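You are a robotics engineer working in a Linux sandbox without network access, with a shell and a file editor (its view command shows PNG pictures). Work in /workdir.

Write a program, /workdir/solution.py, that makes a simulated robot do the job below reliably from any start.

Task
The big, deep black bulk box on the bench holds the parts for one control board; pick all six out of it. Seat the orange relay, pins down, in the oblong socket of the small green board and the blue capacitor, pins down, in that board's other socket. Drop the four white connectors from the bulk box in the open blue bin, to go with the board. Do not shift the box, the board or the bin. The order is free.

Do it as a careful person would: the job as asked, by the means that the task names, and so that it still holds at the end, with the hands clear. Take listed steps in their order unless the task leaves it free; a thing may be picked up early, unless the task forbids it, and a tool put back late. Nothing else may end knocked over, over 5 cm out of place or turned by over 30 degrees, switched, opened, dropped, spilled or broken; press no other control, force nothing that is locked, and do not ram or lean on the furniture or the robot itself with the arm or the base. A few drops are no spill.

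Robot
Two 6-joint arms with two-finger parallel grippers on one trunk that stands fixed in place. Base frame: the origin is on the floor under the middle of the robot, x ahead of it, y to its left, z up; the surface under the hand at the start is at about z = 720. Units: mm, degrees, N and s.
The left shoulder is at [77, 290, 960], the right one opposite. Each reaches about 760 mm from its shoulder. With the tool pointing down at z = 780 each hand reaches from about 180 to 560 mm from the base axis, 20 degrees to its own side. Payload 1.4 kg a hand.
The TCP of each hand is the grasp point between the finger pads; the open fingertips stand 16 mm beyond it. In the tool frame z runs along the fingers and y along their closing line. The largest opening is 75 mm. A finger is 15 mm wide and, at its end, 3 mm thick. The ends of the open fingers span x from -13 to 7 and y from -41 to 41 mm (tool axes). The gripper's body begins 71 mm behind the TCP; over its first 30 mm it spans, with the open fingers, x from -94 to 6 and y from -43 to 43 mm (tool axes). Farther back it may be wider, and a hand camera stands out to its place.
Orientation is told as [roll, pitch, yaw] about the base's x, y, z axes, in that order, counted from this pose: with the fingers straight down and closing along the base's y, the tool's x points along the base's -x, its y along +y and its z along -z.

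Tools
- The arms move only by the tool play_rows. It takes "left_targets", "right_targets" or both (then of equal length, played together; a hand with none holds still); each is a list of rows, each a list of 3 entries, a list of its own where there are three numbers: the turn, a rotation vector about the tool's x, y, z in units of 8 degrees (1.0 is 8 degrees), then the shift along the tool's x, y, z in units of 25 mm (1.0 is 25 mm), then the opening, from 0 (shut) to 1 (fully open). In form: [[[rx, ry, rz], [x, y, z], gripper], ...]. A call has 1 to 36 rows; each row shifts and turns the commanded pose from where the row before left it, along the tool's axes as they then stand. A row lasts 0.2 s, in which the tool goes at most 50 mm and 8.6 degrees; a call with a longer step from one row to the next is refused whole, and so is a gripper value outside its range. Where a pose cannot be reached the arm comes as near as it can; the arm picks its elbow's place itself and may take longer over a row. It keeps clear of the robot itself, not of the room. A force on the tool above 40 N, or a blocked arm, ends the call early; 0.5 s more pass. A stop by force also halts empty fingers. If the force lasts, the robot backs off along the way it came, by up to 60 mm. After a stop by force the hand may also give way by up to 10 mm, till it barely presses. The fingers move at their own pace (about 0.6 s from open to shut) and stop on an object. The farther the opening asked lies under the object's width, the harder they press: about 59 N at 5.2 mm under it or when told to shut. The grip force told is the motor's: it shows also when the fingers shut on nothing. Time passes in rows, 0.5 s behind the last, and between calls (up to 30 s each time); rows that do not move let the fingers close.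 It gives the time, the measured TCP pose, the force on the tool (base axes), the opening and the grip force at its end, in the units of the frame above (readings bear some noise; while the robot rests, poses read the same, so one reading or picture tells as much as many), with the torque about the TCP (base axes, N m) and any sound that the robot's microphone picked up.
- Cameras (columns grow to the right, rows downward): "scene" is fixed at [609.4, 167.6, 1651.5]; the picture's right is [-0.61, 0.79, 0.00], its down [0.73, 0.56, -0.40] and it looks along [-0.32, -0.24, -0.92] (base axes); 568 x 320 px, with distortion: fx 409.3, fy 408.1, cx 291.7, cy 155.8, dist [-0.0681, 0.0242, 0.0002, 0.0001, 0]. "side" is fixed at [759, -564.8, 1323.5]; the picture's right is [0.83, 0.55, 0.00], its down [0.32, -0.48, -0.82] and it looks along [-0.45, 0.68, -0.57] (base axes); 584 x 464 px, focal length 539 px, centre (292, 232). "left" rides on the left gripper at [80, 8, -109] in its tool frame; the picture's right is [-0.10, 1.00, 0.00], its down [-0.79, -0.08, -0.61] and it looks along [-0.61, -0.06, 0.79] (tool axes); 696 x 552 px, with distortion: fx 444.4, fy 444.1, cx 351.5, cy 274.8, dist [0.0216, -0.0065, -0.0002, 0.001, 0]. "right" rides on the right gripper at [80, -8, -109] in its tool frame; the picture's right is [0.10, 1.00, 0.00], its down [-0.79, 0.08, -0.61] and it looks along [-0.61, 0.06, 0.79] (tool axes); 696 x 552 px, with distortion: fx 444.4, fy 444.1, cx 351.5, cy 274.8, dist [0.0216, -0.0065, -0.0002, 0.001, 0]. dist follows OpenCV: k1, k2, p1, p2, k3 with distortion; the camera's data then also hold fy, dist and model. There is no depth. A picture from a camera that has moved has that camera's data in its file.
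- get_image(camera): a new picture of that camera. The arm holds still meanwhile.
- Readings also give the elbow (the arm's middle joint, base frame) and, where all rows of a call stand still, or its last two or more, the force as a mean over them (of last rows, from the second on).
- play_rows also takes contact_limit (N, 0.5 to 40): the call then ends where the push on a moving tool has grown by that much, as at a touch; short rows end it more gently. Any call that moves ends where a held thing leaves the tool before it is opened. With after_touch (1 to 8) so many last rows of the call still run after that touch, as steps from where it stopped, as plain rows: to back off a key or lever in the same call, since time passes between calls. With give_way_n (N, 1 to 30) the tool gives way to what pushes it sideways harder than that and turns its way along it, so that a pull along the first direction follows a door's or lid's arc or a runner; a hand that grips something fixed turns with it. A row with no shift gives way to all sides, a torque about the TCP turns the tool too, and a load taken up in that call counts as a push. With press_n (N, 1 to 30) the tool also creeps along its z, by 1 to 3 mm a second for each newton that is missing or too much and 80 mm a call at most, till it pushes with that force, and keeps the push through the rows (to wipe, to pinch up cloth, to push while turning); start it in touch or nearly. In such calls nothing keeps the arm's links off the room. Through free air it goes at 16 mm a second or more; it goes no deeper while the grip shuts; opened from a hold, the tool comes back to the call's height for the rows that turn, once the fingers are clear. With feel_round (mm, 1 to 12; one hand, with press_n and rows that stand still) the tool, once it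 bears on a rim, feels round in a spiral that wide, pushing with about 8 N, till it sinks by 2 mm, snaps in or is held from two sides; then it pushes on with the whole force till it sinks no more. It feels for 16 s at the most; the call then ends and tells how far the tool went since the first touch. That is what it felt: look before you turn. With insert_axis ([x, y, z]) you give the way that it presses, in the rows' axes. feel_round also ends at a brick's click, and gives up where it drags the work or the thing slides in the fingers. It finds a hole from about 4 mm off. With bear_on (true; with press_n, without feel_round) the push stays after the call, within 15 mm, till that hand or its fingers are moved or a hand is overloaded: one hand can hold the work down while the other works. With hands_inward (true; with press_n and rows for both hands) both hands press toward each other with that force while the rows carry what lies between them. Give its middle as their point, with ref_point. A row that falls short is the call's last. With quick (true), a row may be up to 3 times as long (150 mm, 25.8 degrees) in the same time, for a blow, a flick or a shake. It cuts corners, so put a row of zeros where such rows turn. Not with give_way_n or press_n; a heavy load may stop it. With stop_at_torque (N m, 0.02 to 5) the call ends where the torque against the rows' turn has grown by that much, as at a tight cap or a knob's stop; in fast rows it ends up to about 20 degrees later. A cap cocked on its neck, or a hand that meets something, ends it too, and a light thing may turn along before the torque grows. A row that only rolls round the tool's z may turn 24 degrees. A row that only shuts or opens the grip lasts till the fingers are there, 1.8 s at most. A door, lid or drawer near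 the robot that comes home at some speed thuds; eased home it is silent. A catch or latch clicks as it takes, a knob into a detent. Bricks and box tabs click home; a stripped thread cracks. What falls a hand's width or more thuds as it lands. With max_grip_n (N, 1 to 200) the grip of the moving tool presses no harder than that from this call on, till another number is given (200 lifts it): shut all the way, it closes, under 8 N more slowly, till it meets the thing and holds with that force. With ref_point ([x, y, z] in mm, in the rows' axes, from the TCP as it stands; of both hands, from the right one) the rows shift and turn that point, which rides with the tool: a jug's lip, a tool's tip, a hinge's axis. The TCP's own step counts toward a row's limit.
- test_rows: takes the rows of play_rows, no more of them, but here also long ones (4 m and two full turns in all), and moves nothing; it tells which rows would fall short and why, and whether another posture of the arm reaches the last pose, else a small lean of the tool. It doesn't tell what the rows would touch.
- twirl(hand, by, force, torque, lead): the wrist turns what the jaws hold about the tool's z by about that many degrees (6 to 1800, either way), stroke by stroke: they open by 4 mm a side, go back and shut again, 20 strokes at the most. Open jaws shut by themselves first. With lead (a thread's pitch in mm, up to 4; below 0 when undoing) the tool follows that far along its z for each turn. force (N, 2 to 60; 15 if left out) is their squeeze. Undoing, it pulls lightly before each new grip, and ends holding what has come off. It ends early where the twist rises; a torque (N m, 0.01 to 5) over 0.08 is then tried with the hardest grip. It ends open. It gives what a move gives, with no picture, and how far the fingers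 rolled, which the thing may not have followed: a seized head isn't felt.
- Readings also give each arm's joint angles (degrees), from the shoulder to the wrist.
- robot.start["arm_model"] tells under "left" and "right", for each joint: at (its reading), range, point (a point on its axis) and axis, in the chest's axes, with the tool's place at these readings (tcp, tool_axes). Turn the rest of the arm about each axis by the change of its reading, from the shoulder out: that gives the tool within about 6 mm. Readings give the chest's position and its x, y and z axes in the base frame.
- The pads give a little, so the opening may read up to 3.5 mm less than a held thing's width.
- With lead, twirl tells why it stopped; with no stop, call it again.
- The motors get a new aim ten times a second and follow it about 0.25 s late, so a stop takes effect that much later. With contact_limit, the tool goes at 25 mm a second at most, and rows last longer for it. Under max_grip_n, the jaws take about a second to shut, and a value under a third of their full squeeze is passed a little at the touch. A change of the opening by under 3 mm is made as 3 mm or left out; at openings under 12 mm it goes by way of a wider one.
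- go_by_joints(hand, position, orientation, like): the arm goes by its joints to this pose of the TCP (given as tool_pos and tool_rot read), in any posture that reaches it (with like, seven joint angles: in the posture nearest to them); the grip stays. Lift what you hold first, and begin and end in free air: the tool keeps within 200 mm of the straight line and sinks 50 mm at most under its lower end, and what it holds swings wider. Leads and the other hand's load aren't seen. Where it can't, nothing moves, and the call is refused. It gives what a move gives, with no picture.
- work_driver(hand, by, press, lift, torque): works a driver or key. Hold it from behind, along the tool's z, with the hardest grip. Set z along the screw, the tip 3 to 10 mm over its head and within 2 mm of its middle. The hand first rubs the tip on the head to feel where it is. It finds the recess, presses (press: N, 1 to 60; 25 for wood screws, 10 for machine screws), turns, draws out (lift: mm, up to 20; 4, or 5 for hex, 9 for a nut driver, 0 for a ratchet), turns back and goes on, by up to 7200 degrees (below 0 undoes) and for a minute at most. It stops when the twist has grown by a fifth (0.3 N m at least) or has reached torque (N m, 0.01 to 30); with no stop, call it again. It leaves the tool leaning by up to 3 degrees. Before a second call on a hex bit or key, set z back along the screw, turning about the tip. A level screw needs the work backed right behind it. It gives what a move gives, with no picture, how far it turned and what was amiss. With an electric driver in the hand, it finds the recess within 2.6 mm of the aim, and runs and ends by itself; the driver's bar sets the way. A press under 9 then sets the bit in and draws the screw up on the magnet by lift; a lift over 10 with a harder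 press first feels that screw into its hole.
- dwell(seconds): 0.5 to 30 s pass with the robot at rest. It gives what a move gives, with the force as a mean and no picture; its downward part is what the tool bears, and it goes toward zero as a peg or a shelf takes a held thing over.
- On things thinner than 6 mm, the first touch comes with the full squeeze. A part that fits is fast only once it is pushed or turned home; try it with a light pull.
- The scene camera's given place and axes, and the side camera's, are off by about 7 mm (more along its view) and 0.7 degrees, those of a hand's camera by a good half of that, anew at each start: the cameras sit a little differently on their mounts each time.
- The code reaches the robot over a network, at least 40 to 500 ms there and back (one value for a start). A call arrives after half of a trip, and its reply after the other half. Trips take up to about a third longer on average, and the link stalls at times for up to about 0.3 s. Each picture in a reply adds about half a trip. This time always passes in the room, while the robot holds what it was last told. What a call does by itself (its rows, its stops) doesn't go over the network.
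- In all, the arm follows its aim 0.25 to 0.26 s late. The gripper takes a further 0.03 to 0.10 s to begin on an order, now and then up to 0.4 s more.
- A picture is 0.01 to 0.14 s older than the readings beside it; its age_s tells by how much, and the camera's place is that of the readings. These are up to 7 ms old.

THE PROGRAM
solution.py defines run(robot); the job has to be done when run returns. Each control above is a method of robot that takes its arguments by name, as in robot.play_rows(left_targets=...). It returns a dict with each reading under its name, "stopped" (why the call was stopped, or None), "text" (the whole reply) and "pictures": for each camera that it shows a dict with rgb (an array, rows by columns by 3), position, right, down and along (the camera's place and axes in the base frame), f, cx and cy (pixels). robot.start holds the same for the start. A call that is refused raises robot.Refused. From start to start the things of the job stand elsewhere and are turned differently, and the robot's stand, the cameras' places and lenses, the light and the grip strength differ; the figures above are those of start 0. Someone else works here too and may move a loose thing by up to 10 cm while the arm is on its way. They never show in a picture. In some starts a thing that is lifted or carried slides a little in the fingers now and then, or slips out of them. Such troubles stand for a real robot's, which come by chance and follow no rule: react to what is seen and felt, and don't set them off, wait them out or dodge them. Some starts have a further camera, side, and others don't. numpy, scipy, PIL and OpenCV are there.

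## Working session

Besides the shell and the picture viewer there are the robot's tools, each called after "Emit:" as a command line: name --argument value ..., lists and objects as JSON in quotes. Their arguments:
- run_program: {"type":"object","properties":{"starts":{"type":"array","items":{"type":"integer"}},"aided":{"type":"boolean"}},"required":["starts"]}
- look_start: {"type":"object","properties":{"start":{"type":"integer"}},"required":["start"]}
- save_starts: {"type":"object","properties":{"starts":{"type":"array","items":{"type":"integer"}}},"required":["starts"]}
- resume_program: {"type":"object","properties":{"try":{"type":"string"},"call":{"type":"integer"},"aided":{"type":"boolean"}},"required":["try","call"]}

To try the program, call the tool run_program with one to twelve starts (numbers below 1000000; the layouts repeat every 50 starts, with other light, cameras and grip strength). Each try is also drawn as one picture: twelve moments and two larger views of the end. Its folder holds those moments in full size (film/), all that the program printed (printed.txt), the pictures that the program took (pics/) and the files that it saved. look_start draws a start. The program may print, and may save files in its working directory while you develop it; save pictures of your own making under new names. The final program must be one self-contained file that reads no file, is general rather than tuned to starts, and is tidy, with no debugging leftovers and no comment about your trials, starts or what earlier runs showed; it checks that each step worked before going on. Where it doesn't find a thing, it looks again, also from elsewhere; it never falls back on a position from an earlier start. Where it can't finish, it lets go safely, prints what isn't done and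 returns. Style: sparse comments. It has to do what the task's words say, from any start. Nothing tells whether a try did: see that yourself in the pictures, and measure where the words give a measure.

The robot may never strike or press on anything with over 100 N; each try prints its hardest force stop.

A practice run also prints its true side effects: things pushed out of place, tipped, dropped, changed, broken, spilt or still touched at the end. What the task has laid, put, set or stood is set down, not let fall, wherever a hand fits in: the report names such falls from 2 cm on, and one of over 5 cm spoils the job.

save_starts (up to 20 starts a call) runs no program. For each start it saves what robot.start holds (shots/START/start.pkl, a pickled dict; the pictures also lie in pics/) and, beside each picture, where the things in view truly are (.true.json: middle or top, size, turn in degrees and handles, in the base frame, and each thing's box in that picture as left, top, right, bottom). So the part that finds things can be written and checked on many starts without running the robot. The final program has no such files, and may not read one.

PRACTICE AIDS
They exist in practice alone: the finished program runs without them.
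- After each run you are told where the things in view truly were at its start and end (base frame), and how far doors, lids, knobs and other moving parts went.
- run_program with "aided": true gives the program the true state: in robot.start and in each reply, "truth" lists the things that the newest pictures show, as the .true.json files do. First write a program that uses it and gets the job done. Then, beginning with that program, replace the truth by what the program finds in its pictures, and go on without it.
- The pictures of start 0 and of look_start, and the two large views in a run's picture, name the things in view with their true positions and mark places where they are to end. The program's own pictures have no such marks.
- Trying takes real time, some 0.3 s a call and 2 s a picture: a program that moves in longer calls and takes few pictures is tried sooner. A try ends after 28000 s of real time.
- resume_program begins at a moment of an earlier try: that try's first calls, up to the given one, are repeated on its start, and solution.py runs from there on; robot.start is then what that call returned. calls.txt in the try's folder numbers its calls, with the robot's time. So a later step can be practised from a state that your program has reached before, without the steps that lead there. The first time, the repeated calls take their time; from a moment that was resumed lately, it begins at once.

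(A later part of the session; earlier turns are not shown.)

```bash
cd /workdir/dev; cat src/3_vis.py src/4_chain.py
```

```text
def sample(image, uv):
    uv = np.clip(uv, -9999, 9999).astype(np.float32)
    if uv.ndim == 3:
        return cv2.remap(image, uv, None, cv2.INTER_LINEAR)
    return cv2.remap(image, uv[None], None, cv2.INTER_LINEAR)[0]


def fill(image, uv, value):
    return cv2.fillConvexPoly(image, cv2.convexHull(np.clip(uv, -9999, 9999).round().astype(np.int32)), value)


def told_pose(picture):
    return pose(picture["position"], turn(turn_of(np.c_[picture["right"], picture["down"], picture["along"]])))


def colour_cast(picture):
    """The tint of the grey gripper at the foot of a hand camera's picture."""
    rgb = np.asarray(picture["rgb"], np.float32)
    rows, columns = rgb.shape[:2]
    grey = rgb[int(0.78 * rows):, columns // 5:-columns // 5].reshape(-1, 3) + 4
    return np.median(grey / grey.mean(axis=1, keepdims=True), axis=0)


class View:
    """A hand camera's picture, undistorted and colour-balanced."""

    def __init__(self, picture, cast):
        f = picture["f"]
        self.K = np.array([[f, 0, picture["cx"]], [0, picture.get("fy", f), picture["cy"]], [0, 0, 1]])
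        rgb = np.asarray(picture["rgb"], np.float32)
        rows, columns = rgb.shape[:2]
        lens = np.array(picture.get("dist", np.zeros(5)), float)
        maps = cv2.initUndistortRectifyMap(self.K, lens, None, self.K, (columns, rows), cv2.CV_32FC1)
        rgb = cv2.remap(rgb, *maps, cv2.INTER_CUBIC, borderMode=cv2.BORDER_REPLICATE).clip(0, 255)
        self.rgb = cv2.GaussianBlur(rgb / (1 + (cast - 1) * (1 - (rgb / 255) ** 3)), (0, 0), 0.6)
        self.free = np.pad(np.ones((rows - 8, columns - 8), np.float32), 4)
        self.masks = {kind: np.dstack([cv2.blur(np.float32(30 * likeness(self, kind)), (3, 3))] * 3) for kind in (BOX, BIN)}

    def project(self, points):
        return points[..., :2] / np.maximum(points[..., 2:], 1e-3) * np.diag(self.K)[:2] + self.K[:2, 2]

    def mask_gripper(self, mount, width):
        sections = [[(x, y + width / 2, z) for x in xs for y in (0, thick)] for z, *xs, thick in FINGER_SECTIONS]
        pieces = [np.array(a + b) * [1, side, 1] for a, b in zip(sections, sections[1:]) for side in (-1, 1)]
        for corners in pieces + [block((60, 300), -70, -54, (-24, 0))]:
            fill(self.free, self.project(apply(inv(mount), corners)), 0)
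        self.free = cv2.erode(self.free, np.ones((5, 5)))

    def sees(self, points, blocks=()):
        """Which points (camera axes) are in the picture and behind neither the gripper nor one of the blocks."""
        seen = sample(self.free, self.project(points)) > 0.99
        for into, half in blocks:
            rays = points[seen] @ into[:3, :3].T + 1e-9
            a, b = (-half - into[:3, 3]) / rays, (half - into[:3, 3]) / rays
            enter, leave = np.minimum(a, b).max(axis=1), np.maximum(a, b).min(axis=1)
            seen[seen] = (enter > leave) | (enter > 1) | (leave < 0)
        return seen


def find_mount(views, mount):
    """The camera's true place on the tool, from the outlines of the open fingers."""
    tensor = 0
    for view in views:
        gx, gy = (cv2.Sobel(view.rgb, -1, *d, scale=1 / 8) for d in ((1, 0), (0, 1)))
        t = np.dstack([(gx * gx).sum(2), 2 * (gx * gy).sum(2), (gy * gy).sum(2)])
        tensor = tensor + t / (t[..., :1] + t[..., 2:] + 30) ** 0.7
    lines = [np.linspace(a, b, int(norm(np.subtract(a, b)) / 2) + 2) for e in FINGER_EDGES for a, b in zip(e, e[1:])]
    ends = np.concatenate([np.stack([line[:-1], line[1:]], 1) for line in lines]) + Y * OPEN / 2
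    ends = apply(inv(mount), np.concatenate([ends, ends * [1, -1, 1]]))
    tx, ty = np.diff(views[0].project(ends), axis=1)[:, 0].T
    across = np.c_[ty * ty, -tx * ty, tx * tx] / (tx * tx + ty * ty)[:, None]
    shift = np.zeros(3)
    for span, step in ((16, 0.4), (1.5, 0.08)):
        lateral = np.arange(-span, span, step)
        grid = np.stack(np.meshgrid(np.arange(-span, span, 2.5 * step), lateral, lateral, indexing="ij")[::-1], -1)
        grid = shift + grid.reshape(len(grid), -1, 1, 3)
        scores = [(sample(tensor, views[0].project(ends.mean(axis=1) + g)) * across).sum(axis=(1, 2)) for g in grid]
        shift = grid.reshape(-1, 3)[np.argmax(scores)]
    return mount @ pose(-shift)


def outline(view, T, shapes):
    """Points along the shapes' outlines: place on the thing, outward normal in the picture, colour weights."""
    found = [np.zeros((0, 9))]
    for corners, tint in shapes:
        faces_away = np.ptp(corners[:, 2]) == 0 and apply(T, corners[0]) @ T[:3, 2] > -25
        corners = corners[apply(T, corners)[:, 2] > 30]
        if len(corners) < 3 or faces_away:
            continue
        uv = view.project(apply(T, corners))
        ring = cv2.convexHull(uv.astype(np.float32), returnPoints=False).ravel()
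        ring = np.append(ring, ring[0])
        step = np.diff(uv[ring], axis=0)
        length = norm(step, axis=1) + 1e-9
        way = np.append(0, np.cumsum(length))
        place = np.interp(np.arange(1, way[-1] - 0.1, max(2.5, way[-1] / 200)), way, np.arange(len(ring)))
        i, part = place.astype(int), (place % 1)[:, None]
        found.append(np.hstack([corners[ring[i]] * (1 - part) + corners[ring[i + 1]] * part,
                                step[i, ::-1] * [1, -1] / length[i, None], np.tile(tint, (len(i), 1))]))
    return np.split(np.concatenate(found), [3, 5], axis=1)


def edges(image, uv, normals, tints, reach):
    """Offset and strength of the best edge along each normal."""
    steps = np.arange(-reach - 1.5, reach + 1.6, 0.5)
    profile = sample(image, uv[:, None] + steps[:, None] * normals[:, None])
    fall, steps = (profile[:, :-4] + profile[:, 1:-3] - profile[:, 3:-1] - profile[:, 4:]) / 3, steps[3:-3]
    fall = (np.dstack([fall, norm(fall, axis=2)]) @ tints[:, :, None])[..., 0]
    a, b, c = fall[:, :-2], fall[:, 1:-1], fall[:, 2:]
    peak = b * (b > a) * (b >= c)
    k = np.arange(len(uv)), (peak * np.exp(-(steps / reach) ** 2 / 2)).argmax(axis=1)
    return steps[k[1]] + np.clip((c - a)[k] / (abs(2 * b - a - c)[k] + 1e-6), -1, 1) / 4, peak[k]


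class Fit:
    """The pose T (camera axes) at which a kind's outlines lie on the picture's edges.

    quality: the share of the visible outline that has an edge; seen: the share that is visible.
    """

    def __init__(self, view, kind, guess, spread, reaches, blocks=()):
        self.T, self.quality, self.seen, self.surprise = guess, 0.0, 0.0, 0.0
        prior, (image, grain) = inv(spread), (view.masks[kind], 3) if kind in view.masks else (view.rgb, 1)
        for reach in reaches:
            points, normals, tints = outline(view, self.T, kind.shapes)
            seen = view.sees(apply(self.T, points), blocks) if len(points) else []
            if np.sum(seen) < 12:
                return
            points, normals, tints = points[seen], normals[seen], tints[seen]
            P = apply(self.T, points)
            offset, strength = edges(image, view.project(P), grain * normals, tints, reach)
            pull = np.c_[normals, -(normals * P[:, :2]).sum(1) / P[:, 2]] * view.K[0, 0] / P[:, 2:] @ self.T[:3, :3]
            J = np.c_[pull, np.radians(np.cross(points, pull))] / grain
            trust = np.clip(strength / 4 - 0.5, 0, 1)
            variance = (0.15 * reach) ** 2 * max(1, len(points) / (10 * len(kind.shapes)))
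            step, moved = np.zeros(6), nudge_of(inv(guess) @ self.T)
            for scale in reach * np.array([1, 0.6, 0.4, 0.25]):
                weight = trust / (1 + ((offset - J @ step) / scale) ** 2) / variance
                self.info = J.T @ (J * weight[:, None])
                step = np.linalg.solve(self.info + prior, J.T @ (weight * offset) - prior @ moved)
            self.T = self.T @ nudge(step)
        self.moved = moved + step
        self.surprise = self.moved @ prior @ self.moved
        self.quality = np.average(trust / (1 + (offset - J @ step) ** 4), weights=tints[:, :3].any(axis=1) + 0.2)
        self.seen = seen.mean()

    @property
    def merit(self):
        return self.quality - 0.004 * self.surprise


def bench_grid(step, z):
    return np.stack(np.meshgrid(np.arange(120, 860, step), np.arange(-480, 480, step), [z]), -1)[:, :, 0]


def likeness(view, kind):
    """How much each pixel has a thing's colour, from 0 to about 1."""
    hue, saturation, value = cv2.split(cv2.cvtColor(view.rgb, cv2.COLOR_RGB2HSV))
    if kind is BOX:
        return (np.clip(2 - 3 * value / np.percentile(value[view.free > 0], 85), 0, 1)
                * np.clip(2.5 - (view.rgb[..., 2] - view.rgb[..., 0]) / 7, 0, 1))
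    if kind is CONNECTOR:
        return np.clip(view.rgb.min(axis=2) / 120 * (1 - 1.5 * saturation), 0, 2)
    tone, least = {RELAY: (27, 0.25), CAPACITOR: (203, 0.3), BIN: (231, 0.1)}[kind]
    return (np.clip((22 - abs(hue - tone)) / 8, 0, 1) * np.clip(1.3 * (saturation / least - 1), 0, 1)
            * np.clip(value / 30 - 1.3, 0, 1))


def guess_board(view, camera, bench):
    """The pose on the bench at which the board's outlines gather most edges."""
    grid, flux, best = bench_grid(2, bench), {}, []
    points = apply(inv(camera), grid + Z * BOARD_TOP)
    plan, seen = sample(view.rgb, view.project(points)), ndimage.binary_erosion(view.sees(points), iterations=2)
    for tint, grain in ((GREEN, 3), (DARK, 6)):
        gy, gx = np.gradient(cv2.GaussianBlur(plan @ np.float32(tint[:3]), (0, 0), 1))
        gain = seen / (np.hypot(gx, gy) + grain)
        flux[tint] = -np.gradient(gx * gain, axis=1) - np.gradient(gy * gain, axis=0)
    for yaw in range(0, 360, 4):
        R, stencils = turn(Z * yaw), {tint: np.zeros((85, 85), np.float32) for tint in flux}
        for corners, tint in BOARD.shapes:
            fill(stencils[tint], (corners @ R.T)[:, :2] / 2 + 42, 1)
        score = sum(cv2.filter2D(flux[tint], -1, stencils[tint], borderType=cv2.BORDER_CONSTANT) for tint in flux)
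        best.append((score.max(), pose(grid.reshape(-1, 3)[score.argmax()], R)))
    return max(best, key=lambda b: b[0])[1]


def guess_container(view, camera, kind, bench, blocks):
    """Two poses, a quarter turn apart, at which the box's or the bin's silhouette covers most of its colour."""
    like = (2 * likeness(view, kind) - 1) * view.free
    for into, half in blocks:
        fill(like, view.project(apply(inv(into), block(2 * half, -half[2], half[2]))), 0)
    grid, coarse = bench_grid(8, bench), cv2.blur(like, (5, 5))[::4, ::4]
    plan = sample(like.clip(0), view.project(apply(inv(camera), grid + kind.middle)))
    best = pose(grid.reshape(-1, 3)[cv2.GaussianBlur(plan, (0, 0), 6).argmax()])

    def covered(T):
        return np.sum(coarse * fill(0 * coarse, view.project(apply(inv(camera) @ T, kind.shapes[0][0])) / 4, 1))

    def improved(T, step, angle):
        moves = itertools.product(range(-4, 5), repeat=3)
        return max((pose((i * step, j * step, 0)) @ T @ pose(R=turn(Z * k * angle)) for i, j, k in moves), key=covered)

    best = improved(best, 30, 11)
    return [improved(improved(best @ pose(R=turn(Z * yaw)), 8, 3), 2, 0.8) for yaw in (0, 90)]


def guess_small(view, camera, kind, z, blocks):
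    """Places at height z with a patch of a part's colour and size, the clearest first."""
    grid = bench_grid(2, z)
    points = apply(inv(camera), grid)
    seen = np.float32(view.sees(points, blocks))
    plan = sample(likeness(view, kind), view.project(points)) * seen
    near, around = (cv2.GaussianBlur(plan, (0, 0), s) / (cv2.GaussianBlur(seen, (0, 0), s) + 0.05) for s in (3.5, 9))
    score = (near - around) * seen
    peaks = (score == ndimage.maximum_filter(score, 9)) & (score > 0.1)
    return grid[peaks][np.argsort(-score[peaks])]


def resting_poses(kind):
    """The ways a part can rest on a level surface, with its middle over the origin; upright comes first."""
    rolls = {RELAY: (0 * X, 90 * X, 90 * Y, 180 * X), CAPACITOR: (0 * X, 90 * X, 180 * X), CONNECTOR: (0 * X, 90 * X, 90 * Y)}
    for roll in rolls[kind]:
        R = turn(roll)
        lying = abs(R[2, 2]) < 0.5
        span = 360 if lying and kind is not CONNECTOR else 1 if kind is CAPACITOR else 180
        yield [pose(Z * abs(R[2] @ kind.size) / 2, turn(Z * yaw) @ R) @ pose(-kind.middle) for yaw in range(0, span, 20)]


class Chain:
    """Kinematics of one arm: a swivel, three parallel joints and a two-joint wrist."""

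    def __init__(self, model, chest):
        live = [j for j, a in enumerate(model["axis"]) if norm(a) > 0.5]
        self.at, self.range, self.axis, self.point = (
            np.array(model[key], float)[live] for key in ("at", "range", "axis", "point"))
        self.axis /= norm(self.axis, axis=1, keepdims=True)
        self.point += chest
        self.tool = pose(model["tcp"] + chest, turn(turn_of(np.array(model["tool_axes"]).T)))
        along = np.linalg.lstsq(np.c_[self.axis[4], -self.axis[5]], self.point[5] - self.point[4], rcond=None)[0]
        self.wrist = self.point[4] + along[0] * self.axis[4]

    def links(self, q):
        T, out = np.eye(4), []
        for axis, point, angle in zip(self.axis, self.point, q - self.at):
            R = turn(axis * angle)
            T = T @ pose(point - R @ point, R)
            out.append(T)
        return out

    def forward(self, q):
        return self.links(q)[-1] @ self.tool

    def inverse(self, T, least_bend=0):
        """Joint angles for a tool pose, or for the nearest one that leaves the elbow its least bend."""
        (a1, n, _, _, a5, a6), (p1, p2, p3, p4, _, _) = self.axis, self.point
        move = T @ inv(self.tool)
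        wrist = apply(move, self.wrist)
        t1 = angle_about(a1, self.wrist - p1, wrist - p1)
        R, wrist = turn(-t1 * a1) @ move[:3, :3], p1 + turn(-t1 * a1) @ (wrist - p1)
        now = angle_about(a5, n, a6)
        t5 = np.sign(now) * np.degrees(np.arccos(np.clip(n @ R @ a6, -1, 1))) - now
        bend = angle_about(n, turn(t5 * a5) @ a6, R @ a6)
        t6 = angle_about(a6, a5, turn(-t5 * a5) @ turn(-bend * n) @ R @ a5)
        span = wrist - turn(bend * n) @ (self.wrist - p4) - p2
        upper, fore = p3 - p2, p4 - p3
        cos = (span @ span - upper @ upper - fore @ fore) / (2 * norm(upper) * norm(fore))
        now = angle_about(n, upper, fore)
        t3 = np.sign(now) * max(np.degrees(np.arccos(np.clip(cos, -1, 1))), least_bend) - now
        t2 = angle_about(n, upper + turn(t3 * n) @ fore, span)
        middle = self.range.mean(axis=1)
        return middle + wrap(self.at + [t1, t2, t3, bend - t2 - t3, t5, t6] - middle)
```

```bash
cd /workdir/dev; cat src/5_scene.py src/6_arm.py
```

```text
class Thing:
    """T is its pose while that is known; fresh tells that the newest picture showed it; misses are grasps that failed."""

    def __init__(self, kind, slot):
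        self.kind, self.slot = kind, slot
        self.T, self.hint, self.fresh, self.misses = None, None, False, []

    @property
    def middle(self):
        return apply(self.T, self.kind.middle)

    def covers(self, point, margin=0.0):
        return self.T is not None and (abs(apply(inv(self.T), point)[:2]) < self.kind.size[:2] / 2 + margin).all()

    def forget(self):
        if self.T is not None:
            self.T, self.hint, self.fresh = None, self.middle, False


def own_axes(T, sigmas):
    """Covariance of a nudge in T's own axes, from standard deviations along and about its parent's axes."""
    R = np.kron(np.eye(2), T[:3, :3])
    return R.T @ np.diag(np.square(sigmas)) @ R


class Scene:
    """What one arm knows: a Kalman filter over its reading errors, the bench's height and the things' poses."""

    PLAY, OFFSET, SAG, TWIST, BENCH = np.r_[0:6], np.r_[6:12], np.r_[12:16], np.r_[16:19], 19
    SIGMAS = np.r_[0.8, 0.8, 0.8, 0.2, 0.2, 0.2, 1, 2.5, 2.5, 2.5, 1.5, 1.5, 0.4, 0.4, 0.8, 0.8, 0.25, 0.25, 0.25, 3]
    KINDS = [BOARD, RELAY, CAPACITOR] + [CONNECTOR] * 4 + [BOX, BIN]

    def __init__(self, chain, mount):
        self.chain, self.mount = chain, mount
        self.things = [Thing(kind, np.r_[20:26] + 6 * i) for i, kind in enumerate(self.KINDS)]
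        self.board, *self.parts, self.box, self.bin = self.things
        self.P = np.diag(np.pad(self.SIGMAS, (0, 6 * len(self.things))) ** 2)
        self.x = np.zeros(len(self.P))
        self.x[self.SAG], self.x[self.BENCH] = (0.5, 0, 0.6, 1.2), 720

    @property
    def bench(self):
        return self.x[self.BENCH]

    def known(self, but=None):
        return [t for t in self.things if t.T is not None and t is not but]

    def errors(self, q, x):
        """By how much the joints truly stand off their readings q."""
        chain, links = self.chain, self.chain.links(q)
        weight_at = apply(links[-1] @ chain.tool, (-44, 0, -110))
        levers = [np.linalg.det([links[j][:3, :3] @ chain.axis[j], weight_at - apply(links[j], chain.point[j]), -Z])
                  for j in range(1, 5)]
        return x[self.OFFSET] + np.r_[0, x[self.SAG] * levers / 100, 0]

    def tool(self, q, change=0.0):
        x = self.x + change
        return self.chain.forward(q + self.errors(q, x)) @ nudge(x[self.PLAY]) @ turned(x[self.TWIST], Z * TIP)

    def joints(self, T, rounds=3):
        """The readings at which the tool truly has the pose T."""
        q = true = self.chain.inverse(T @ inv(nudge(self.x[self.PLAY]) @ turned(self.x[self.TWIST], Z * TIP)), 11)
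        for _ in range(rounds):
            q = true - self.errors(q, self.x)
        return q

    def ground(self, point):
        """Height of the surface under a point."""
        if self.box.covers(point) or self.bin.covers(point):
            return self.bench + FLOOR
        return self.bench + (BOARD_TOP if self.board.covers(point) else 0)

    def loosen(self, slot, spread, keep=0.0):
        self.x[slot] *= keep
        self.P[slot] *= keep
        self.P[:, slot] *= keep
        self.P[np.ix_(slot, slot)] += (1 - keep ** 2) * spread

    def put(self, thing, T, shift=15.0, lift=0.3):
        thing.T = T
        self.loosen(thing.slot, own_axes(T, [shift, shift, lift, lift, lift, 10]))

    def blocks(self, but=None, grown=0.0):
        """The solids of the known things, each as the transform into it and its half sizes."""
        return [(inv(t.T @ pose(middle)), half + grown) for t in self.known(but) for middle, half in t.kind.solids]


class Look:
    """One picture, which updates the scene: it follows the known things and finds the others on request."""

    GOOD = {BOARD: 0.6, BOX: 0.5, BIN: 0.5, RELAY: 0.7, CAPACITOR: 0.65, CONNECTOR: 0.65}

    def __init__(self, scene, view, q, travel, shields=()):
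        self.scene, self.view, self.q, self.shields = scene, view, q, list(shields)
        scene.loosen(scene.PLAY, np.diag(scene.SIGMAS[:6] ** 2), 0.85 * np.exp(-travel / 40))
        tool = scene.tool(q)
        self.sways = [tool @ inv(scene.tool(q, 0.01 * unit)) for unit in np.eye(len(scene.x))[:scene.BENCH]]
        for thing in scene.known():
            thing.fresh = False
            self.follow(thing)

    @property
    def camera(self):
        return self.scene.tool(self.q) @ self.scene.mount

    def blocks(self, thing, near=None):
        """What may hide the thing, in camera axes; with near, only what lies close to the ray to that point."""
        camera = self.camera
        blocks = [(into @ camera, half) for into, half in self.scene.blocks(thing, 0.7)] + self.shields
        if near is None:
            return blocks
        ray = np.linspace(0 * X, apply(inv(camera), near), 30)
        return [(into, half) for into, half in blocks if (abs(apply(into, ray)) < half + 30).all(axis=1).any()]

    def sensitivity(self, thing):
        """How the thing's pose before the camera depends on the filter's state, and its covariance."""
        H = np.zeros((6, len(self.scene.x)))
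        H[:, :Scene.BENCH] = np.array([nudge_of(inv(thing.T) @ sway @ thing.T) for sway in self.sways]).T / 0.01
        H[:, thing.slot], H[:3, Scene.BENCH] = np.eye(6), thing.T[2, :3]
        blur = [3, 3, 3, 1, 1, 1] if thing.kind in (BOX, BIN) else [0.1] * 6
        return H, H @ self.scene.P @ H.T + np.diag(np.square(blur))

    def fit(self, thing, reach=0):
        guess, spread = inv(self.camera) @ thing.T, self.sensitivity(thing)[1]
        reach = reach or min(4 + 2 * np.sqrt(np.trace(spread[:3, :3])) * self.view.K[0, 0] / max(guess[2, 3], 100), 18)
        reaches = [r for r in (30, 24, 18, 12, 6, 4, 3, 2, 2) if r < 1.5 * reach]
        blocks = self.blocks(thing, thing.middle if thing.kind.small else None)
        return Fit(self.view, thing.kind, guess, spread, reaches, blocks)

    def accept(self, thing, fit):
        """Take a fit into the filter if it is good."""
        if fit.quality < self.GOOD[thing.kind] or fit.surprise > 30:
            return False
        scene = self.scene
        H, spread = self.sensitivity(thing)
        PH = scene.P @ H.T
        change = PH @ np.linalg.solve(spread, fit.moved)
        scene.P -= PH @ fit.info @ inv(np.eye(6) + spread @ fit.info) @ PH.T
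        scene.P = (scene.P + scene.P.T) / 2
        scene.x += change
        for other in scene.known():
            other.T = raised(other.T, change[scene.BENCH]) @ nudge(change[other.slot])
        thing.fresh = True
        return True

    def follow(self, thing):
        """Refine a known thing's pose, or forget it where it should show and does not."""
        container = thing.kind in (BOX, BIN)
        if container and self.camera[2, 3] < self.scene.bench + 170:
            return
        fit = self.fit(thing)
        if fit.seen < (0.55 if thing.kind.small else 0.25) or self.accept(thing, fit):
            return
        if container and (fit.seen < 0.45 or fit.quality > 0.3):
            return
        self.scene.put(thing, thing.T, 5, 0.3 if container else 0.8)
        if not self.accept(thing, self.fit(thing, 12)):
            thing.forget()

    def find_large(self, thing):
        """Find the board, box or bin; where too little of it shows, only note its likely place."""
        scene = self.scene

        def tried(guess):
            scene.put(thing, guess, 30, 0.1)
            return self.fit(thing, 6 if thing.kind is BOARD else 24)

        if thing.kind is BOARD:
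            guess = guess_board(self.view, self.camera, scene.bench)
        else:
            guesses = guess_container(self.view, self.camera, thing.kind, scene.bench, self.blocks(thing))
            guess = max(guesses, key=lambda g: tried(g).merit)
        fit = tried(guess)
        if fit.seen < 0.56 or fit.merit < 0.72 or not self.accept(thing, fit):
            thing.T = None
            if fit.quality > self.GOOD[thing.kind]:
                thing.hint = guess[:3, 3]

    def find_small(self, things, anywhere):
        """Find parts of one kind in the box, or anywhere near the camera, where they have to match more clearly."""
        scene, kind, camera = self.scene, things[0].kind, self.camera
        places = guess_small(self.view, camera, kind, scene.bench + FLOOR + 0.55 * kind.size[2], self.blocks(None))
        places = [p for p in places if scene.box.covers(p, -8) or anywhere and norm(p - camera[:3, 3]) < 430]
        for ray in [apply(inv(camera), place) for place in places[:len(things) + 3 + 5 * anywhere]]:
            thing, fits, camera = things[0], [], self.camera
            for penalty, rests in zip((0, 0.08, 0.08), resting_poses(kind)):
                eye, way = camera[:3, 3], camera[:3, :3] @ ray
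                ground = scene.ground(eye + way)
                place = eye + way * (ground + apply(rests[0], kind.middle)[2] + 1 - eye[2]) / way[2]
                scene.put(thing, pose((*place[:2], ground)))
                level, blocks = self.sensitivity(thing)[1], self.blocks(thing, place)
                for rest in rests:
                    R = np.kron(np.eye(2), rest[:3, :3])
                    fit = Fit(self.view, kind, inv(camera) @ thing.T @ rest, R.T @ level @ R, (12, 6, 3, 2), blocks)
                    fits.append((fit.merit - penalty, fit.T, thing.T @ rest))
            _, T, rest = max(fits, key=lambda f: f[0])
            T = camera @ T
            scene.put(thing, pose((*T[:2, 3], rest[2, 3]), turn(Z * turn_of(T @ inv(rest))[2]) @ rest[:3, :3]), 30)
            fit = self.fit(thing, 6)
            crowded = any(t.kind.small and norm(t.middle - thing.middle) < 12 for t in scene.known(thing))
            seen, quality = (0.6, 0.72) if scene.box.covers(thing.middle) else (0.85, 0.8)
            if fit.seen < seen or fit.quality < quality or crowded or not self.accept(thing, fit):
                thing.T = None
            things = [t for t in things if t.T is None]
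            if not things:
                return


class Setback(Exception):
    """A step did not work out."""


class Missing(Setback):
    """A search from all viewpoints was in vain."""


class Arm:
    """Moves one arm along paths of joint readings, making up for the joints' friction and droop."""

    FRICTION = np.array([0.25, 0.75, 0.65, 0.5, 0.35, 0.28])
    REST = np.array([-10.0, 13, 94, 73, 90, 0])

    def __init__(self, robot, side):
        self.robot, self.side, start = robot, side, robot.start
        self.chain = Chain(start["arm_model"][side], np.array(start["chest position"], float))
        self.read(start)
        self.goal, self.aim, self.opening = self.q, self.chain.forward(self.q), OPEN
        self.lead, self.droop = np.zeros(6), np.zeros(6)

    def read(self, reply):
        position, angles, self.width = (reply[f"{self.side}_{key}"] for key in ("tool_pos", "tool_rot", "gripper_width"))
        self.q = self.chain.inverse(pose(position, Rotation.from_euler("xyz", angles, degrees=True).as_matrix() @ DOWN))

    def rows_to(self, T):
        rows = []
        while True:
            step = nudge_of(inv(self.aim) @ T)
            parts = np.ceil(max(norm(step[:3]) / 48, norm(step[3:]) / 8.2, 1))
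            rows.append([(step[3:] / parts / 8).tolist(), (step[:3] / parts / 25).tolist(), self.opening / OPEN])
            self.aim = self.aim @ nudge(step / parts)
            if parts == 1:
                return rows

    def play(self, path, learn=0.7):
        """Follow the path; learn is the share of the last stop's error that is taken as droop on the way."""
        rows, correction = [], learn * (self.goal - self.q) / len(path)
        for q in path:
            self.lead = np.clip(self.lead + 5 * (q - self.goal), -self.FRICTION, self.FRICTION)
            self.goal, self.droop = q, self.droop + correction
            rows += self.rows_to(self.chain.forward(q + self.droop + self.lead))
        rows += self.rows_to(self.aim)
        for first in range(0, len(rows), 36):
            reply = self.robot.play_rows(**{f"{self.side}_targets": rows[first:first + 36]})
            self.read(reply)
            if reply["stopped"]:
                self.goal, self.aim, self.lead, self.droop = self.q, self.chain.forward(self.q), 0 * self.q, 0 * self.q
                raise Setback(reply["stopped"])

    def grip(self, opening):
        self.opening = float(min(opening, OPEN))
        self.play([self.goal] * 3, learn=0)


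def eased(count):
    return (1 - np.cos(np.linspace(0, np.pi, int(count) + 1)[1:, None])) / 2
```

```bash
cd /workdir/dev; cat src/7_plan.py src/8_hand.py
```

```text
@functools.lru_cache
def gripper_points(opening):
    """Points along the gripper's edges, and the room to keep around each."""
    finger = [[(x, y + opening / 2, z) for x, y in ((a, 0), (a, thick), (b, thick), (b, 0))]
              for z, a, b, thick in [*FINGER_SECTIONS[:3], (-27, -87, 6, 14), (-55, -87, 6, 25)]]
    body = [[(-94, -y, z), (-94, y, z), (6, y, z), (6, -y, z)] for z, y in ((-71, 45), (-100, 60), (-190, 45))]
    camera = [[(x, -y, -122 - z), (x, y, -122 - z), (x, y, z - 122), (x, -y, z - 122)]
              for x, y, z in ((6, 15, 8), (76, 15, 8), (76, 28, 20), (116, 28, 20))]
    lines = []
    for rings in (np.array(finger), np.array(finger) * [1, -1, 1], np.array(body), np.array(camera)):
        pairs = np.concatenate([np.stack([rings, np.roll(rings, 1, axis=1)], 2), np.stack([rings[1:], rings[:-1]], 2)])
        lines += [np.linspace(a, b, int(norm(a - b) / (6 + norm(a + b) / 20)) + 2) for a, b in pairs.reshape(-1, 2, 3)]
    points = np.unique(np.concatenate(lines).round(1), axis=0)
    return points, np.minimum(1 + 0.08 * norm(points - PINCH, axis=1), 8)


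def tip_height(tool):
    return apply(tool, block((12, 20), TIP, TIP))[:, 2].min()


def grasps(kind, T):
    """The ways to pinch a resting part: a cost, the tool's pose, and the part's width between the pads."""
    if kind is not CAPACITOR:
        sides = [(s * T[:3, i], kind.size[i]) for i in (0, 1) for s in (-1, 1) if abs(T[2, i]) < 0.7]
    elif abs(T[2, 2]) < 0.7:
        sides = [(s * np.cross(Z, T[:3, 2]), kind.size[0]) for s in (-1, 1)]
    else:
        sides = [(turn(Z * yaw) @ X, kind.size[0]) for yaw in range(0, 360, 15)]
    heights = apply(T, kind.corners)[:, 2]
    for (across, width), lean, roll in itertools.product(sides, (0, 8, 16, 24, 34, 42, -10, -22), (0, -12, 12, -24, 24)):
        R = turn(Z * angle_about(Z, Y, across)) @ turn(X * roll) @ turn(-Y * lean) @ DOWN
        tool = pose(apply(T, kind.middle), R) @ pose(-PINCH)
        yield abs(roll) / 3, raised(tool, max(heights.max() - 12.5, heights.min() + 4) - tip_height(tool)), width


class Planner:
    """Weighs tool poses by reach, room and sight. The tool goes to and from each straight from above."""

    def __init__(self, scene, but=None, care=1.0):
        self.scene, self.care = scene, care
        solids = [solid((2000, 2000), 0, scene.bench), solid((200, 900), 0, 905, (30, 0))]  # the bench, the robot's trunk
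        if scene.board.T is not None:  # furniture may stand beyond the board's end of the bench
            edge = apply(scene.board.T, BOARD.corners)[:, 1].min() - 30
            solids.append(solid((2000, 400), 0, scene.bench + 85, (0, min(edge, -280) - 200)))
        if scene.bin.T is not None:  # tall things may stand at the back of the bench
            solids.append(solid((400, 2000), 0, scene.bench + 160, (scene.bin.middle[0] + 240, 0)))
        self.into, self.half = map(np.array, zip(*[(pose(-middle), half) for middle, half in solids], *scene.blocks(but)))

    def room(self, points):
        local = points @ self.into[:, :3, :3].transpose(0, 2, 1) + self.into[:, None, :3, 3]
        return norm((abs(local) - self.half[:, None]).clip(0), axis=2).min(axis=0)

    def strain(self, tool, bend=37):
        """A cost that grows towards the joints' limits and a stretched elbow."""
        q = self.scene.joints(tool, 1)
        spare = np.r_[q - self.scene.chain.range[:, 0] - 4, self.scene.chain.range[:, 1] - q - 4, q[2] - bend]
        return np.exp(-spare / 5).sum() if spare.min() > 0 else np.inf

    def above(self, tool):
        return raised(tool, max(self.scene.bench + CARRY - tool[2, 3], 0))

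    def spare_room(self, tool, opening):
        points, margins = gripper_points(opening)
        return (self.room(apply(tool, points)) - self.care * margins).min()

    def cost(self, tool, opening):
        cost = self.strain(tool) + 10 * (1 + tool[2, 2])
        if cost == np.inf:
            return cost
        room = self.spare_room(tool, opening)
        if room < 0:
            return np.inf
        return cost + np.exp(-room / 3) + 3 * self.hidden(tool, PINCH) + self.strain(self.above(tool), 27)

    def hidden(self, tool, point):
        """Whether something stands between the camera and a point, given in tool axes."""
        ray = np.linspace(self.scene.mount[:3, 3], point, 60)
        return self.room(apply(tool, ray[norm(ray - point, axis=1) > 35])).min() < 5

    def cheapest(self, options, opening, limit=np.inf):
        """The best of the tool poses, each given with a cost of its own, and its whole cost."""
        best = None
        for extra, tool in sorted(options, key=lambda o: o[0] + 10 * o[1][2, 2]):
            if extra + 10 * (1 + tool[2, 2]) >= limit - 0.2:
                break
            cost = extra + self.cost(tool, opening)
            if cost < limit:
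                best, limit = tool, cost
        return best, np.inf if best is None else limit

    def transfer(self, part, releases, limit=np.inf):
        """The best grasp of a part, in its own axes, for one of the releases that suit that hold."""
        best, T, costs = None, part.T, []
        for cost, tool, width in grasps(part.kind, T):
            cost += 2 * sum(norm(nudge_of(inv(tool) @ miss)) < 20 for miss in part.misses)
            if cost < limit:
                costs.append((cost + self.cost(tool, width + GAP), tool, width))
        for cost, tool, width in sorted(costs, key=lambda c: c[0]):
            if cost < limit:
                cost += self.cheapest(releases(inv(tool) @ T), width + GAP, limit - cost)[1]
                if cost < limit:
                    best, limit = (inv(T) @ tool, width), cost
        return best, np.inf if best is None else limit


class Hand(Arm):
    """An arm with its camera: finds, picks and places parts. hold is the held part's pose in tool axes."""

    def __init__(self, robot, side):
        super().__init__(robot, side)
        self.held, self.hold, self.gripped, self.looked_from = None, None, None, self.q
        first = robot.start["pictures"][side]
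        self.told_mount, self.cast = inv(self.aim) @ told_pose(first), colour_cast(first)
        self.play(self.q + eased(10) * (self.REST - self.q))
        self.scene = Scene(self.chain, find_mount([View(p, self.cast) for p in (first, self.picture())], self.told_mount))
        look = self.take_in(first)
        for thing in (self.scene.board, self.scene.box, self.scene.bin):
            look.find_large(thing)
        self.scene.bin.forget()

    @property
    def tool(self):
        return self.scene.tool(self.q)

    def picture(self):
        return self.robot.get_image(camera=self.side)["pictures"][self.side]

    def look(self):
        look = self.take_in(self.picture())
        self.q = look.q
        return look

    def take_in(self, picture):
        view, q = View(picture, self.cast), self.chain.inverse(told_pose(picture) @ inv(self.told_mount))
        view.mask_gripper(self.scene.mount, self.width)
        travel, self.looked_from, shields = norm(q - self.looked_from), q, []
        if self.held:
            self.check_hold(view)
            shields = [(inv(self.hold @ pose(self.held.kind.middle)) @ self.scene.mount, self.held.kind.size / 2 + 0.7)]
        return Look(self.scene, view, q, travel, shields)

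    def check_hold(self, view):
        """Notice a part that has left the fingers, and follow one that has slid in them."""
        kind, mount = self.held.kind, self.scene.mount
        if self.width < EMPTY:
            raise Setback(f"the {kind.name} slipped out")
        if kind is CONNECTOR:
            return
        level = turn(Y * angle_about(Y, self.gripped[:3, 2], Z)) @ self.gripped[:3, :3]
        kept, slid = (Fit(view, kind, inv(mount) @ self.gripped, own_axes(level, sigmas), (reach, 12, 6, 4, 3, 2, 2))
                      for sigmas, reach in (((1.5, 0.15, 0.3, 0.3, 1, 0.3), 12), ((4, 0.3, 3, 1, 8, 1), 24)))
        if slid.quality > max(kept.quality + 0.08, 0.7):
            self.gripped = self.hold = mount @ slid.T
        elif kept.quality > 0.7:
            self.hold = mount @ kept.T

    def line(self, tool, pace=15, learn=0.7):
        start = self.scene.tool(self.goal)
        step = nudge_of(inv(start) @ tool)
        count = 4 + max(norm(step[:3]) / pace, norm(step[3:]) / 3)
        self.play([self.scene.joints(start @ nudge(s)) for s in step * eased(count)], learn)

    def rise(self):
        tool = self.scene.tool(self.goal)
        if tool[2, 3] < self.scene.bench + CARRY - 8:
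            self.line(Planner(self.scene).above(tool))

    def travel(self, q):
        """Go to these joint angles by a way that stays over all things."""
        self.rise()
        planner = Planner(self.scene)
        path = self.goal + eased(4 + (abs(q - self.goal) / (4, 4, 5, 6, 6, 7)).max()) * (q - self.goal)
        self.play([self.scene.joints(planner.above(self.scene.tool(p))) for p in path])

    def run_up(self, tool, learn=0.5):
        """Come to a pose with each joint's friction taken up the way that it turns in a descent."""
        q, high = self.scene.joints(tool), self.scene.joints(raised(tool, 8))
        back = high - 1.5 * self.FRICTION * np.sign(q - high + 0.1)
        self.play([*(self.goal + eased(2) * (back - self.goal)), back, *np.linspace(back, q, 5)[1:]], learn)

    def survey(self, point, swing=0):
        """Look at a point from high up, turned by swing about the upright through it."""
        planner, options = Planner(self.scene), []
        heading = turn(Z * (angle_about(Z, X, point - self.chain.point[0]) + swing))
        for lean, distance in itertools.product(range(-20, 50, 5), (360, 290)):
            sight = self.scene.mount[:3, 3] + distance * turn(-20 * Y) @ Z
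            tool = planner.above(pose(point, heading @ turn(-Y * lean) @ DOWN) @ pose(-sight))
            options.append((2 * (distance < 360) + 5 * planner.hidden(tool, sight), tool))
        tool = planner.cheapest(options, OPEN)[0]
        if tool is not None:
            self.rise()
            self.opening = self.opening if self.held else OPEN
            self.travel(self.scene.joints(tool))
        return self.look()

    def viewpoints(self, thing):
        """Where to look for a thing: at any hint of it, into the box, and all over the bench."""
        scene, base = self.scene, np.append(self.chain.point[0, :2], self.scene.bench)
        inside = [(0, 0, FLOOR), *block((190, 230), FLOOR, FLOOR)] if thing.kind.small and scene.box.T is not None else []
        places = [(apply(scene.box.T, point), 0) for point in inside]
        places += [(base + turn(-Z * np.sign(base[1]) * angle) @ X * reach, 0) for reach in (330, 560) for angle in (45, 10)]
        for place in places:
            for swing in (0, 40, -40):
                hint, thing.hint = thing.hint, None
                if hint is not None:
                    yield hint, swing
            yield place

    def find(self, *things):
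        """Make sure that the board, the box or the bin is known."""
        for thing in things:
            viewpoints = self.viewpoints(thing)
            while thing.T is None:
                viewpoint = next(viewpoints, None)
                if viewpoint is None:
                    raise Missing(f"the {thing.kind.name} is not to be found")
                self.survey(*viewpoint).find_large(thing)

    def spot_parts(self, look, wanted=None):
        """Find the missing parts in the box, and those of the wanted kind wherever they lie."""
        for kind in (RELAY, CAPACITOR, CONNECTOR):
            missing = [t for t in self.scene.parts if t.kind is kind and t.T is None and t is not self.held]
            if missing:
                look.find_small(missing, kind is wanted)

    def loose_parts(self, kind):
        """The known parts of a kind, but for connectors in the bin; looks for them if there are none."""
        parts = [t for t in self.scene.parts if t.kind is kind]
        viewpoints = self.viewpoints(max(parts, key=lambda t: t.hint is not None))
        while True:
            loose = [t for t in parts if t.T is not None and not (kind is CONNECTOR and self.scene.bin.covers(t.middle))]
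            if loose:
                return loose
            viewpoint = next(viewpoints, None)
            if viewpoint is None:
                raise Missing(f"no {kind.name} is to be found")
            self.spot_parts(self.survey(*viewpoint), kind)

    def pick(self, part, grasp, width):
        planned, sightings = part.T, 0
        part.misses.append(planned @ grasp)

        def target(height):
            nonlocal sightings
            self.spot_parts(self.look())
            if part.T is None or norm(nudge_of(inv(planned) @ part.T)) > 25:
                raise Setback(f"the {part.kind.name} is not where it was")
            if Planner(self.scene, part, 0.3).spare_room(part.T @ grasp, width + GAP) < 0:
                raise Setback(f"there is no room by the {part.kind.name}")
            sightings += part.fresh
            return raised(part.T @ grasp, height)

        self.travel(self.scene.joints(Planner(self.scene).above(planned @ grasp)))
        self.opening = 50
        self.line(target(55))
        self.opening = width + GAP
        self.line(target(22))
        for attempt in range(4):
            hover = target(22)
            if attempt or norm((hover - self.tool)[:2, 3]) > 1.5:
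                self.run_up(hover)
            if sightings < 2:
                raise Setback(f"the {part.kind.name} is hidden")
            self.line(part.T @ grasp, 6)
            miss = apply(self.tool, PINCH) - apply(target(0), PINCH)
            if norm(miss[:2]) < 3 and abs(miss[2]) < 3:
                return self.close_on(part, width)
            self.line(raised(part.T @ grasp, 22))
        raise Setback(f"the fingers miss the {part.kind.name}")

    def close_on(self, part, width):
        """Shut the fingers, which draw the part to their middle and square to their pads."""
        hold = inv(self.tool) @ part.T
        self.grip(0)
        if not -5 < self.width - width < 2:
            raise Setback(f"the fingers do not hold the {part.kind.name}")
        across = hold[1, :3] * (1, 1, 0) if part.kind is CAPACITOR else hold[1, :3].round()
        hold = turned(np.degrees(np.cross(hold[:3, :3] @ across, Y)), PINCH) @ hold
        self.held, self.hold = part, pose(-Y * apply(hold, part.kind.middle)) @ hold
        part.T, part.hint, part.misses = None, None, []
        self.line(raised(self.scene.tool(self.goal), 15), 6)
        self.look()

    def let_go(self):
        part, self.held = self.held, None
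        T = self.tool @ self.hold
        self.scene.put(part, raised(T, self.scene.ground(T[:3, 3]) - apply(T, part.kind.corners)[:, 2].min()), 2, 1)
        self.grip(self.width + GAP + 2)
        self.line(raised(self.scene.tool(self.goal), 30), 8, 0)
        self.look()

    def seats(self, kind, hold):
        socket = self.scene.board.T @ SOCKETS[kind]
        return [(0, socket @ pose(R=turn(Z * yaw)) @ inv(hold)) for yaw in range(0, 360, 180 if kind is RELAY else 20)]

    def seated(self, kind):
        """Whether the part is seen to stand upright in its socket."""
        part = self.loose_parts(kind)[0]
        self.find(self.scene.board)
        if part.T is None:
            return False
        T = inv(self.scene.board.T @ SOCKETS[kind]) @ part.T
        aligned = kind is CAPACITOR or abs(T[1, 0]) < 0.15
        return aligned and T[2, 2] > 0.99 and norm(apply(T, kind.middle) - kind.middle) < 2.8

    def carry_over(self, thing, releases):
        """Bring the held part over its best release at a thing; gives its pose there in the thing's axes."""
        for care in (1, 1, 0.7, 0.4):
            self.find(thing)
            planner, planned = Planner(self.scene, care=care), thing.T
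            tool = planner.cheapest(releases(self.hold), round(self.width) + GAP)[0]
            if tool is not None:
                place = inv(planned) @ tool @ self.hold
                self.travel(self.scene.joints(planner.above(tool)))
                self.look()
                if thing.T is not None and norm(nudge_of(inv(planned) @ thing.T)) < 10:
                    return place
        raise Setback(f"there is no way to the {thing.kind.name}")

    def insert(self):
        part, board = self.held, self.scene.board
        seat = self.carry_over(board, functools.partial(self.seats, part.kind))

        def target(height):
            return raised(board.T @ aim @ inv(self.hold), height)

        def misfit():
            self.look()
            if not board.fresh:
                raise Setback("the board is not where it was")
            error = nudge_of(inv(board.T @ aim) @ self.tool @ self.hold)
            print('   misfit', error)
            return error

        # The camera is least sure of distances, so later tries vary along its line of sight.
        for offset in (0, 0, 0.7, -0.7, 1.4, -1.4):
            aim = seat @ pose(offset * np.cross(self.hold[1, :3], Z))
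            self.line(target(35), 10, 0.7 * (self.tool[2, 3] > target(35)[2, 3]))
            misfit()
            self.line(target(RIM + 12))
            misfit()
            for attempt in range(10):
                self.run_up(target(RIM + 2), 0.7 if attempt == 1 else 0.35)
                if norm((self.tool - target(0))[:2, 3]) < 0.8 and norm(misfit()[:2]) < 0.45 + 0.04 * attempt:
                    break
            for height in (1.5, -2):
                self.line(target(height), 3, 0)
                error = misfit()
                if norm(error[:2]) > 2:
                    break
                if error[2] < 1.6:
                    return self.let_go()
        raise Setback(f"the {part.kind.name} does not enter its socket")

    def drops(self, taken, hold):
        """Tool poses that hold a connector just over the bin's floor, away from the spots that are taken."""
        scene, base = self.scene, self.chain.point[0]
        spots = apply(scene.bin.T, [(x, y, FLOOR) for x in range(-68, 69, 17) for y in range(-38, 39, 19)])
        spots = [p for p in spots if all(norm((spot - p)[:2]) > 28 for spot in taken)]
        for spot in sorted(spots, key=lambda p: norm(p - base))[:20:2]:
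            heading = turn(Z * angle_about(Z, X, spot - base))
            for lean, spin in itertools.product((0, 12, 24, 36, 48), (0, -45, 45, -90, 90)):
                tool = pose(spot, heading @ turn(-Y * lean) @ turn(Z * spin) @ DOWN) @ pose(-apply(hold, CONNECTOR.middle))
                lowest = min(tip_height(tool), apply(tool @ hold, CONNECTOR.corners)[:, 2].min())
                for fall in (4, 14, 30):
                    release = raised(tool, spot[2] + fall - lowest)
                    camera = (release @ scene.mount)[:3, 3]
                    if camera[2] > scene.bench + BOX.size[2] + 30 or not scene.box.covers(camera, 30):
                        yield fall / 6, release

    def stands(self, kind, near, hold):
        """Tool poses that stand a part on a free spot of the box's floor, the nearer to a point the better."""
        scene = self.scene
        for spot in apply(scene.box.T, [(x, y, FLOOR) for x in range(-50, 51, 25) for y in range(-69, 70, 23)]):
            if all(norm((t.middle - spot)[:2]) > 36 for t in scene.known() if t.kind.small):
                for yaw in range(0, 360, 30):
                    yield max(norm((spot - near)[:2]) - 430, 0) / 20, pose(spot, turn(Z * yaw)) @ inv(hold)

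    def put_into(self, container, releases):
        """Lower the held part into the box or the bin and let it go; gives the spot."""
        place = self.carry_over(container, releases)
        place = container.T @ place
        for height in (25, 0):
            self.line(raised(place @ inv(self.hold), height), 8)
            self.look()
        if norm((self.tool @ self.hold - place)[:3, 3]) > 15:
            raise Setback(f"the hand does not get down into the {container.kind.name}")
        self.let_go()
        return place[:3, 3]

    def withdraw(self):
        """After a setback: open the fingers unless they hold a part, and rise."""
        for _ in range(3):
            if self.held and self.width < EMPTY:
                self.held.hint, self.held = np.append(self.tool[:2, 3], self.scene.bench), None
            with contextlib.suppress(Setback):
                if not self.held and self.opening < 25:
                    self.grip(max(self.width + 10, 25))
                self.rise()
                return self.look()
```

```bash
cd /workdir/dev; cat src/9_job.py; cat dbg.py; cat lg.sh ed.py
```

```text
class Job:
    def __init__(self, robot):
        self.hands = self.right, self.left = Hand(robot, "right"), Hand(robot, "left")
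        self.active, self.seated, self.binned = self.right, set(), []
        self.turns = [(self.right, 9), (self.left, 7)]

    def use(self, hand):
        """Give the bench over to this hand, which then looks at what the other has changed."""
        if hand is not self.active:
            self.active.travel(Arm.REST)
            for part, twin in zip(hand.scene.parts, self.active.scene.parts):
                if part.kind not in self.seated:
                    twin.forget()
                    part.T, part.hint = None, twin.hint
            self.active = hand
        hand.find(hand.scene.box)

    def fetch(self, kind, releases, care, limit=np.inf):
        """Pick the part of this kind that is easiest to bring to one of the releases, if any is easy enough."""
        hand, best = self.active, None
        for part in hand.loose_parts(kind):
            plan, cost = Planner(hand.scene, part, care).transfer(part, releases, limit)
            if plan:
                best, limit = (part, *plan), cost
        print(hand.side, kind.name, f'cost {limit:.1f}' if best else 'no plan')
        if best:
            hand.pick(*best)
        return bool(best)

    def stands(self, kind):
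        return functools.partial(self.active.stands, kind, self.right.chain.point[0])

    def seat(self, kind, care):
        hand = self.right
        self.use(hand)
        if not hand.held and hand.seated(kind):
            return self.seated.add(kind)
        if hand.held or self.fetch(kind, functools.partial(hand.seats, kind), care, 4.5 / care ** 2):
            return hand.insert()
        self.restage(kind, care)

    def restage(self, kind, care):
        """Stand a part where the right hand gets at it better."""
        for hand in (self.left, self.right):
            self.use(hand)
            if self.fetch(kind, self.stands(kind), care):
                return hand.put_into(hand.scene.box, self.stands(kind))
        raise Setback(f"no hand gets at the {kind.name}")

    def drop(self, care):
        """Bring one connector to the bin."""
        for _ in self.turns:
            hand, limit = self.turns[0]
            self.use(hand)
            hand.find(hand.scene.bin)
            drops = functools.partial(hand.drops, self.binned)
            if hand.held or self.fetch(CONNECTOR, drops, care, limit / care):
                return self.binned.append(hand.put_into(hand.scene.bin, drops))
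            self.turns = self.turns[1:] + self.turns[:1]
        self.restage(CONNECTOR, care)

    def put_back(self):
        hand = self.active
        for _ in range(2):
            with contextlib.suppress(Setback):
                if hand.held:
                    hand.put_into(hand.scene.box, self.stands(hand.held.kind))
                return
            hand.withdraw()

    def to_do(self, kind):
        return 4 - len(self.binned) if kind is CONNECTOR else int(kind not in self.seated)

    def work_on(self, kind):
        attempts = 0
        while self.to_do(kind) and attempts < 7:
            before, care = self.to_do(kind), 0.87 ** attempts
            try:
                self.drop(care) if kind is CONNECTOR else self.seat(kind, care)
            except Setback as setback:
                print("Setback:", setback)
                self.active.withdraw()
                if attempts % 2 or self.active is self.left and kind is not CONNECTOR:
                    self.put_back()
                attempts += 3 * isinstance(setback, Missing)
            attempts = attempts + 1 if self.to_do(kind) == before else 0
        self.put_back()

    def work(self):
        for kind in (RELAY, CAPACITOR, CONNECTOR) * 2:
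            if not self.active.held:
                self.work_on(kind)
        self.active.survey(self.active.scene.bin.middle)
        self.active.travel(Arm.REST)
        print("left to do", [self.to_do(kind) for kind in (RELAY, CAPACITOR, CONNECTOR)])


def run(robot):
    Job(robot).work()


# ---- development logging ----
import pickle as _pk, time as _tm, builtins as _b
np.set_printoptions(precision=1, suppress=True, sign=' ', floatmode='fixed', linewidth=220)
_LOG = open('log.txt', 'w'); _PICS = []; _D = []; _N = [0, 0.0]
def print(*a):
    _b.print(f'[{_N[0]} {_N[1]:.0f}s]', *a, file=_LOG, flush=True)
    if not str(a[0]).startswith(' '): _b.print(f'[{_N[0]}]', *a)
def _wrap(cls, name):
    def deco(f):
        old = getattr(cls, name); setattr(cls, name, lambda self, *a, **k: f(old, self, *a, **k))
    return deco
@_wrap(Look, 'fit')
def _(old, self, thing, reach=0):
    f = old(self, thing, reach)
    if f.seen > 0.2: _D.append(f"{thing.kind.name[:3]}{'*' if reach else ''}:{f.quality*100:.0f}/{f.seen*100:.0f}/{f.surprise:.0f}")
    return f
_LAST = [None]
def _flush():
    if _LAST[0]:
        h, lk, pic, w = _LAST[0]; _LAST[0] = None
        items = [(t.kind.name, inv(lk.camera) @ t.T, t.fresh) for t in h.scene.known()]
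        if h.held: items.append((h.held.kind.name, inv(h.scene.mount) @ h.hold, True))
        _PICS.append(dict(side=h.side, call=_N[0], pic={**pic, 'rgb': cv2.imencode('.png', np.asarray(pic['rgb']))[1]}, width=w, items=items, camera=lk.camera, mount=h.scene.mount, x=h.scene.x.copy()))
        print(f'   look#{len(_PICS)-1} {h.side[0]}', h.scene.tool(lk.q)[:3, 3], *_D); _D.clear()
@_wrap(Hand, 'take_in')
def _(old, self, picture):
    _flush(); h0 = self.hold
    lk = old(self, picture); _LAST[0] = (self, lk, picture, self.width)
    if self.held:
        f = Fit(lk.view, self.held.kind, inv(self.scene.mount) @ self.hold, np.eye(6) * 1e-6, (2,))
        _D.append(f'hold {f.quality*100:.0f}/{f.seen*100:.0f} w{self.width} {apply(self.hold, self.held.kind.middle)} d{np.r_[(self.hold-h0)[:3,3],turn_of(self.hold@inv(h0))]}')
    return lk
@_wrap(Arm, 'play')
def _(old, self, path, *a, **k):
    _flush(); old(self, path, *a, **k)
    print('      move', self.side[0], len(path), 'err', (self.chain.forward(self.q) - self.chain.forward(self.goal))[:3, 3], 'dq', (self.q - self.goal) * 10, 'droop', self.droop, 'F', _N[2])
class _R:
    def __init__(s, r): s.r = r; s.start = r.start; s.Refused = r.Refused
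    def __getattr__(s, n):
        def f(**k):
            o = getattr(s.r, n)(**k); _N[0] += 1; _N[1] = o.get('time', _N[1])
            if n == 'play_rows':
                _N[2:] = [o[('left' if 'left_targets' in k else 'right') + '_ft_force']]
                snd = [l for l in o['text'].splitlines() if 'sound' in l or 'thud' in l]
                if o['stopped'] or snd: print('REPLY', o['stopped'], snd)
            return o
        return f
_run = run
def run(robot):
    t = _tm.time()
    try: _run(_R(robot))
    finally:
        _flush(); _pk.dump(_PICS, open('log.pkl', 'wb')); print(f'real {_tm.time()-t:.0f} cpu {_tm.process_time():.0f} sim {_N[1]:.0f} pics {len(_PICS)}')
# lg.sh run from to [grep]
awk -v a=$2 -v b=$3 '{n=substr($1,2)+0; if(n>=a&&n<=b)print}' /workdir/runs/$1/log.txt | grep -E "${4:-.}" | sed 's/ droop \[[^]]*\]//; s/ dq \[[^]]*\]//' | tr -s ' ' | cut -c1-230
def sub(p,*prs):
    s=open(p).read()
    for a,b in zip(prs[::2],prs[1::2]):
        assert s.count(a)==1,(p,a,s.count(a)); s=s.replace(a,b)
    open(p,'w').write(s)
```

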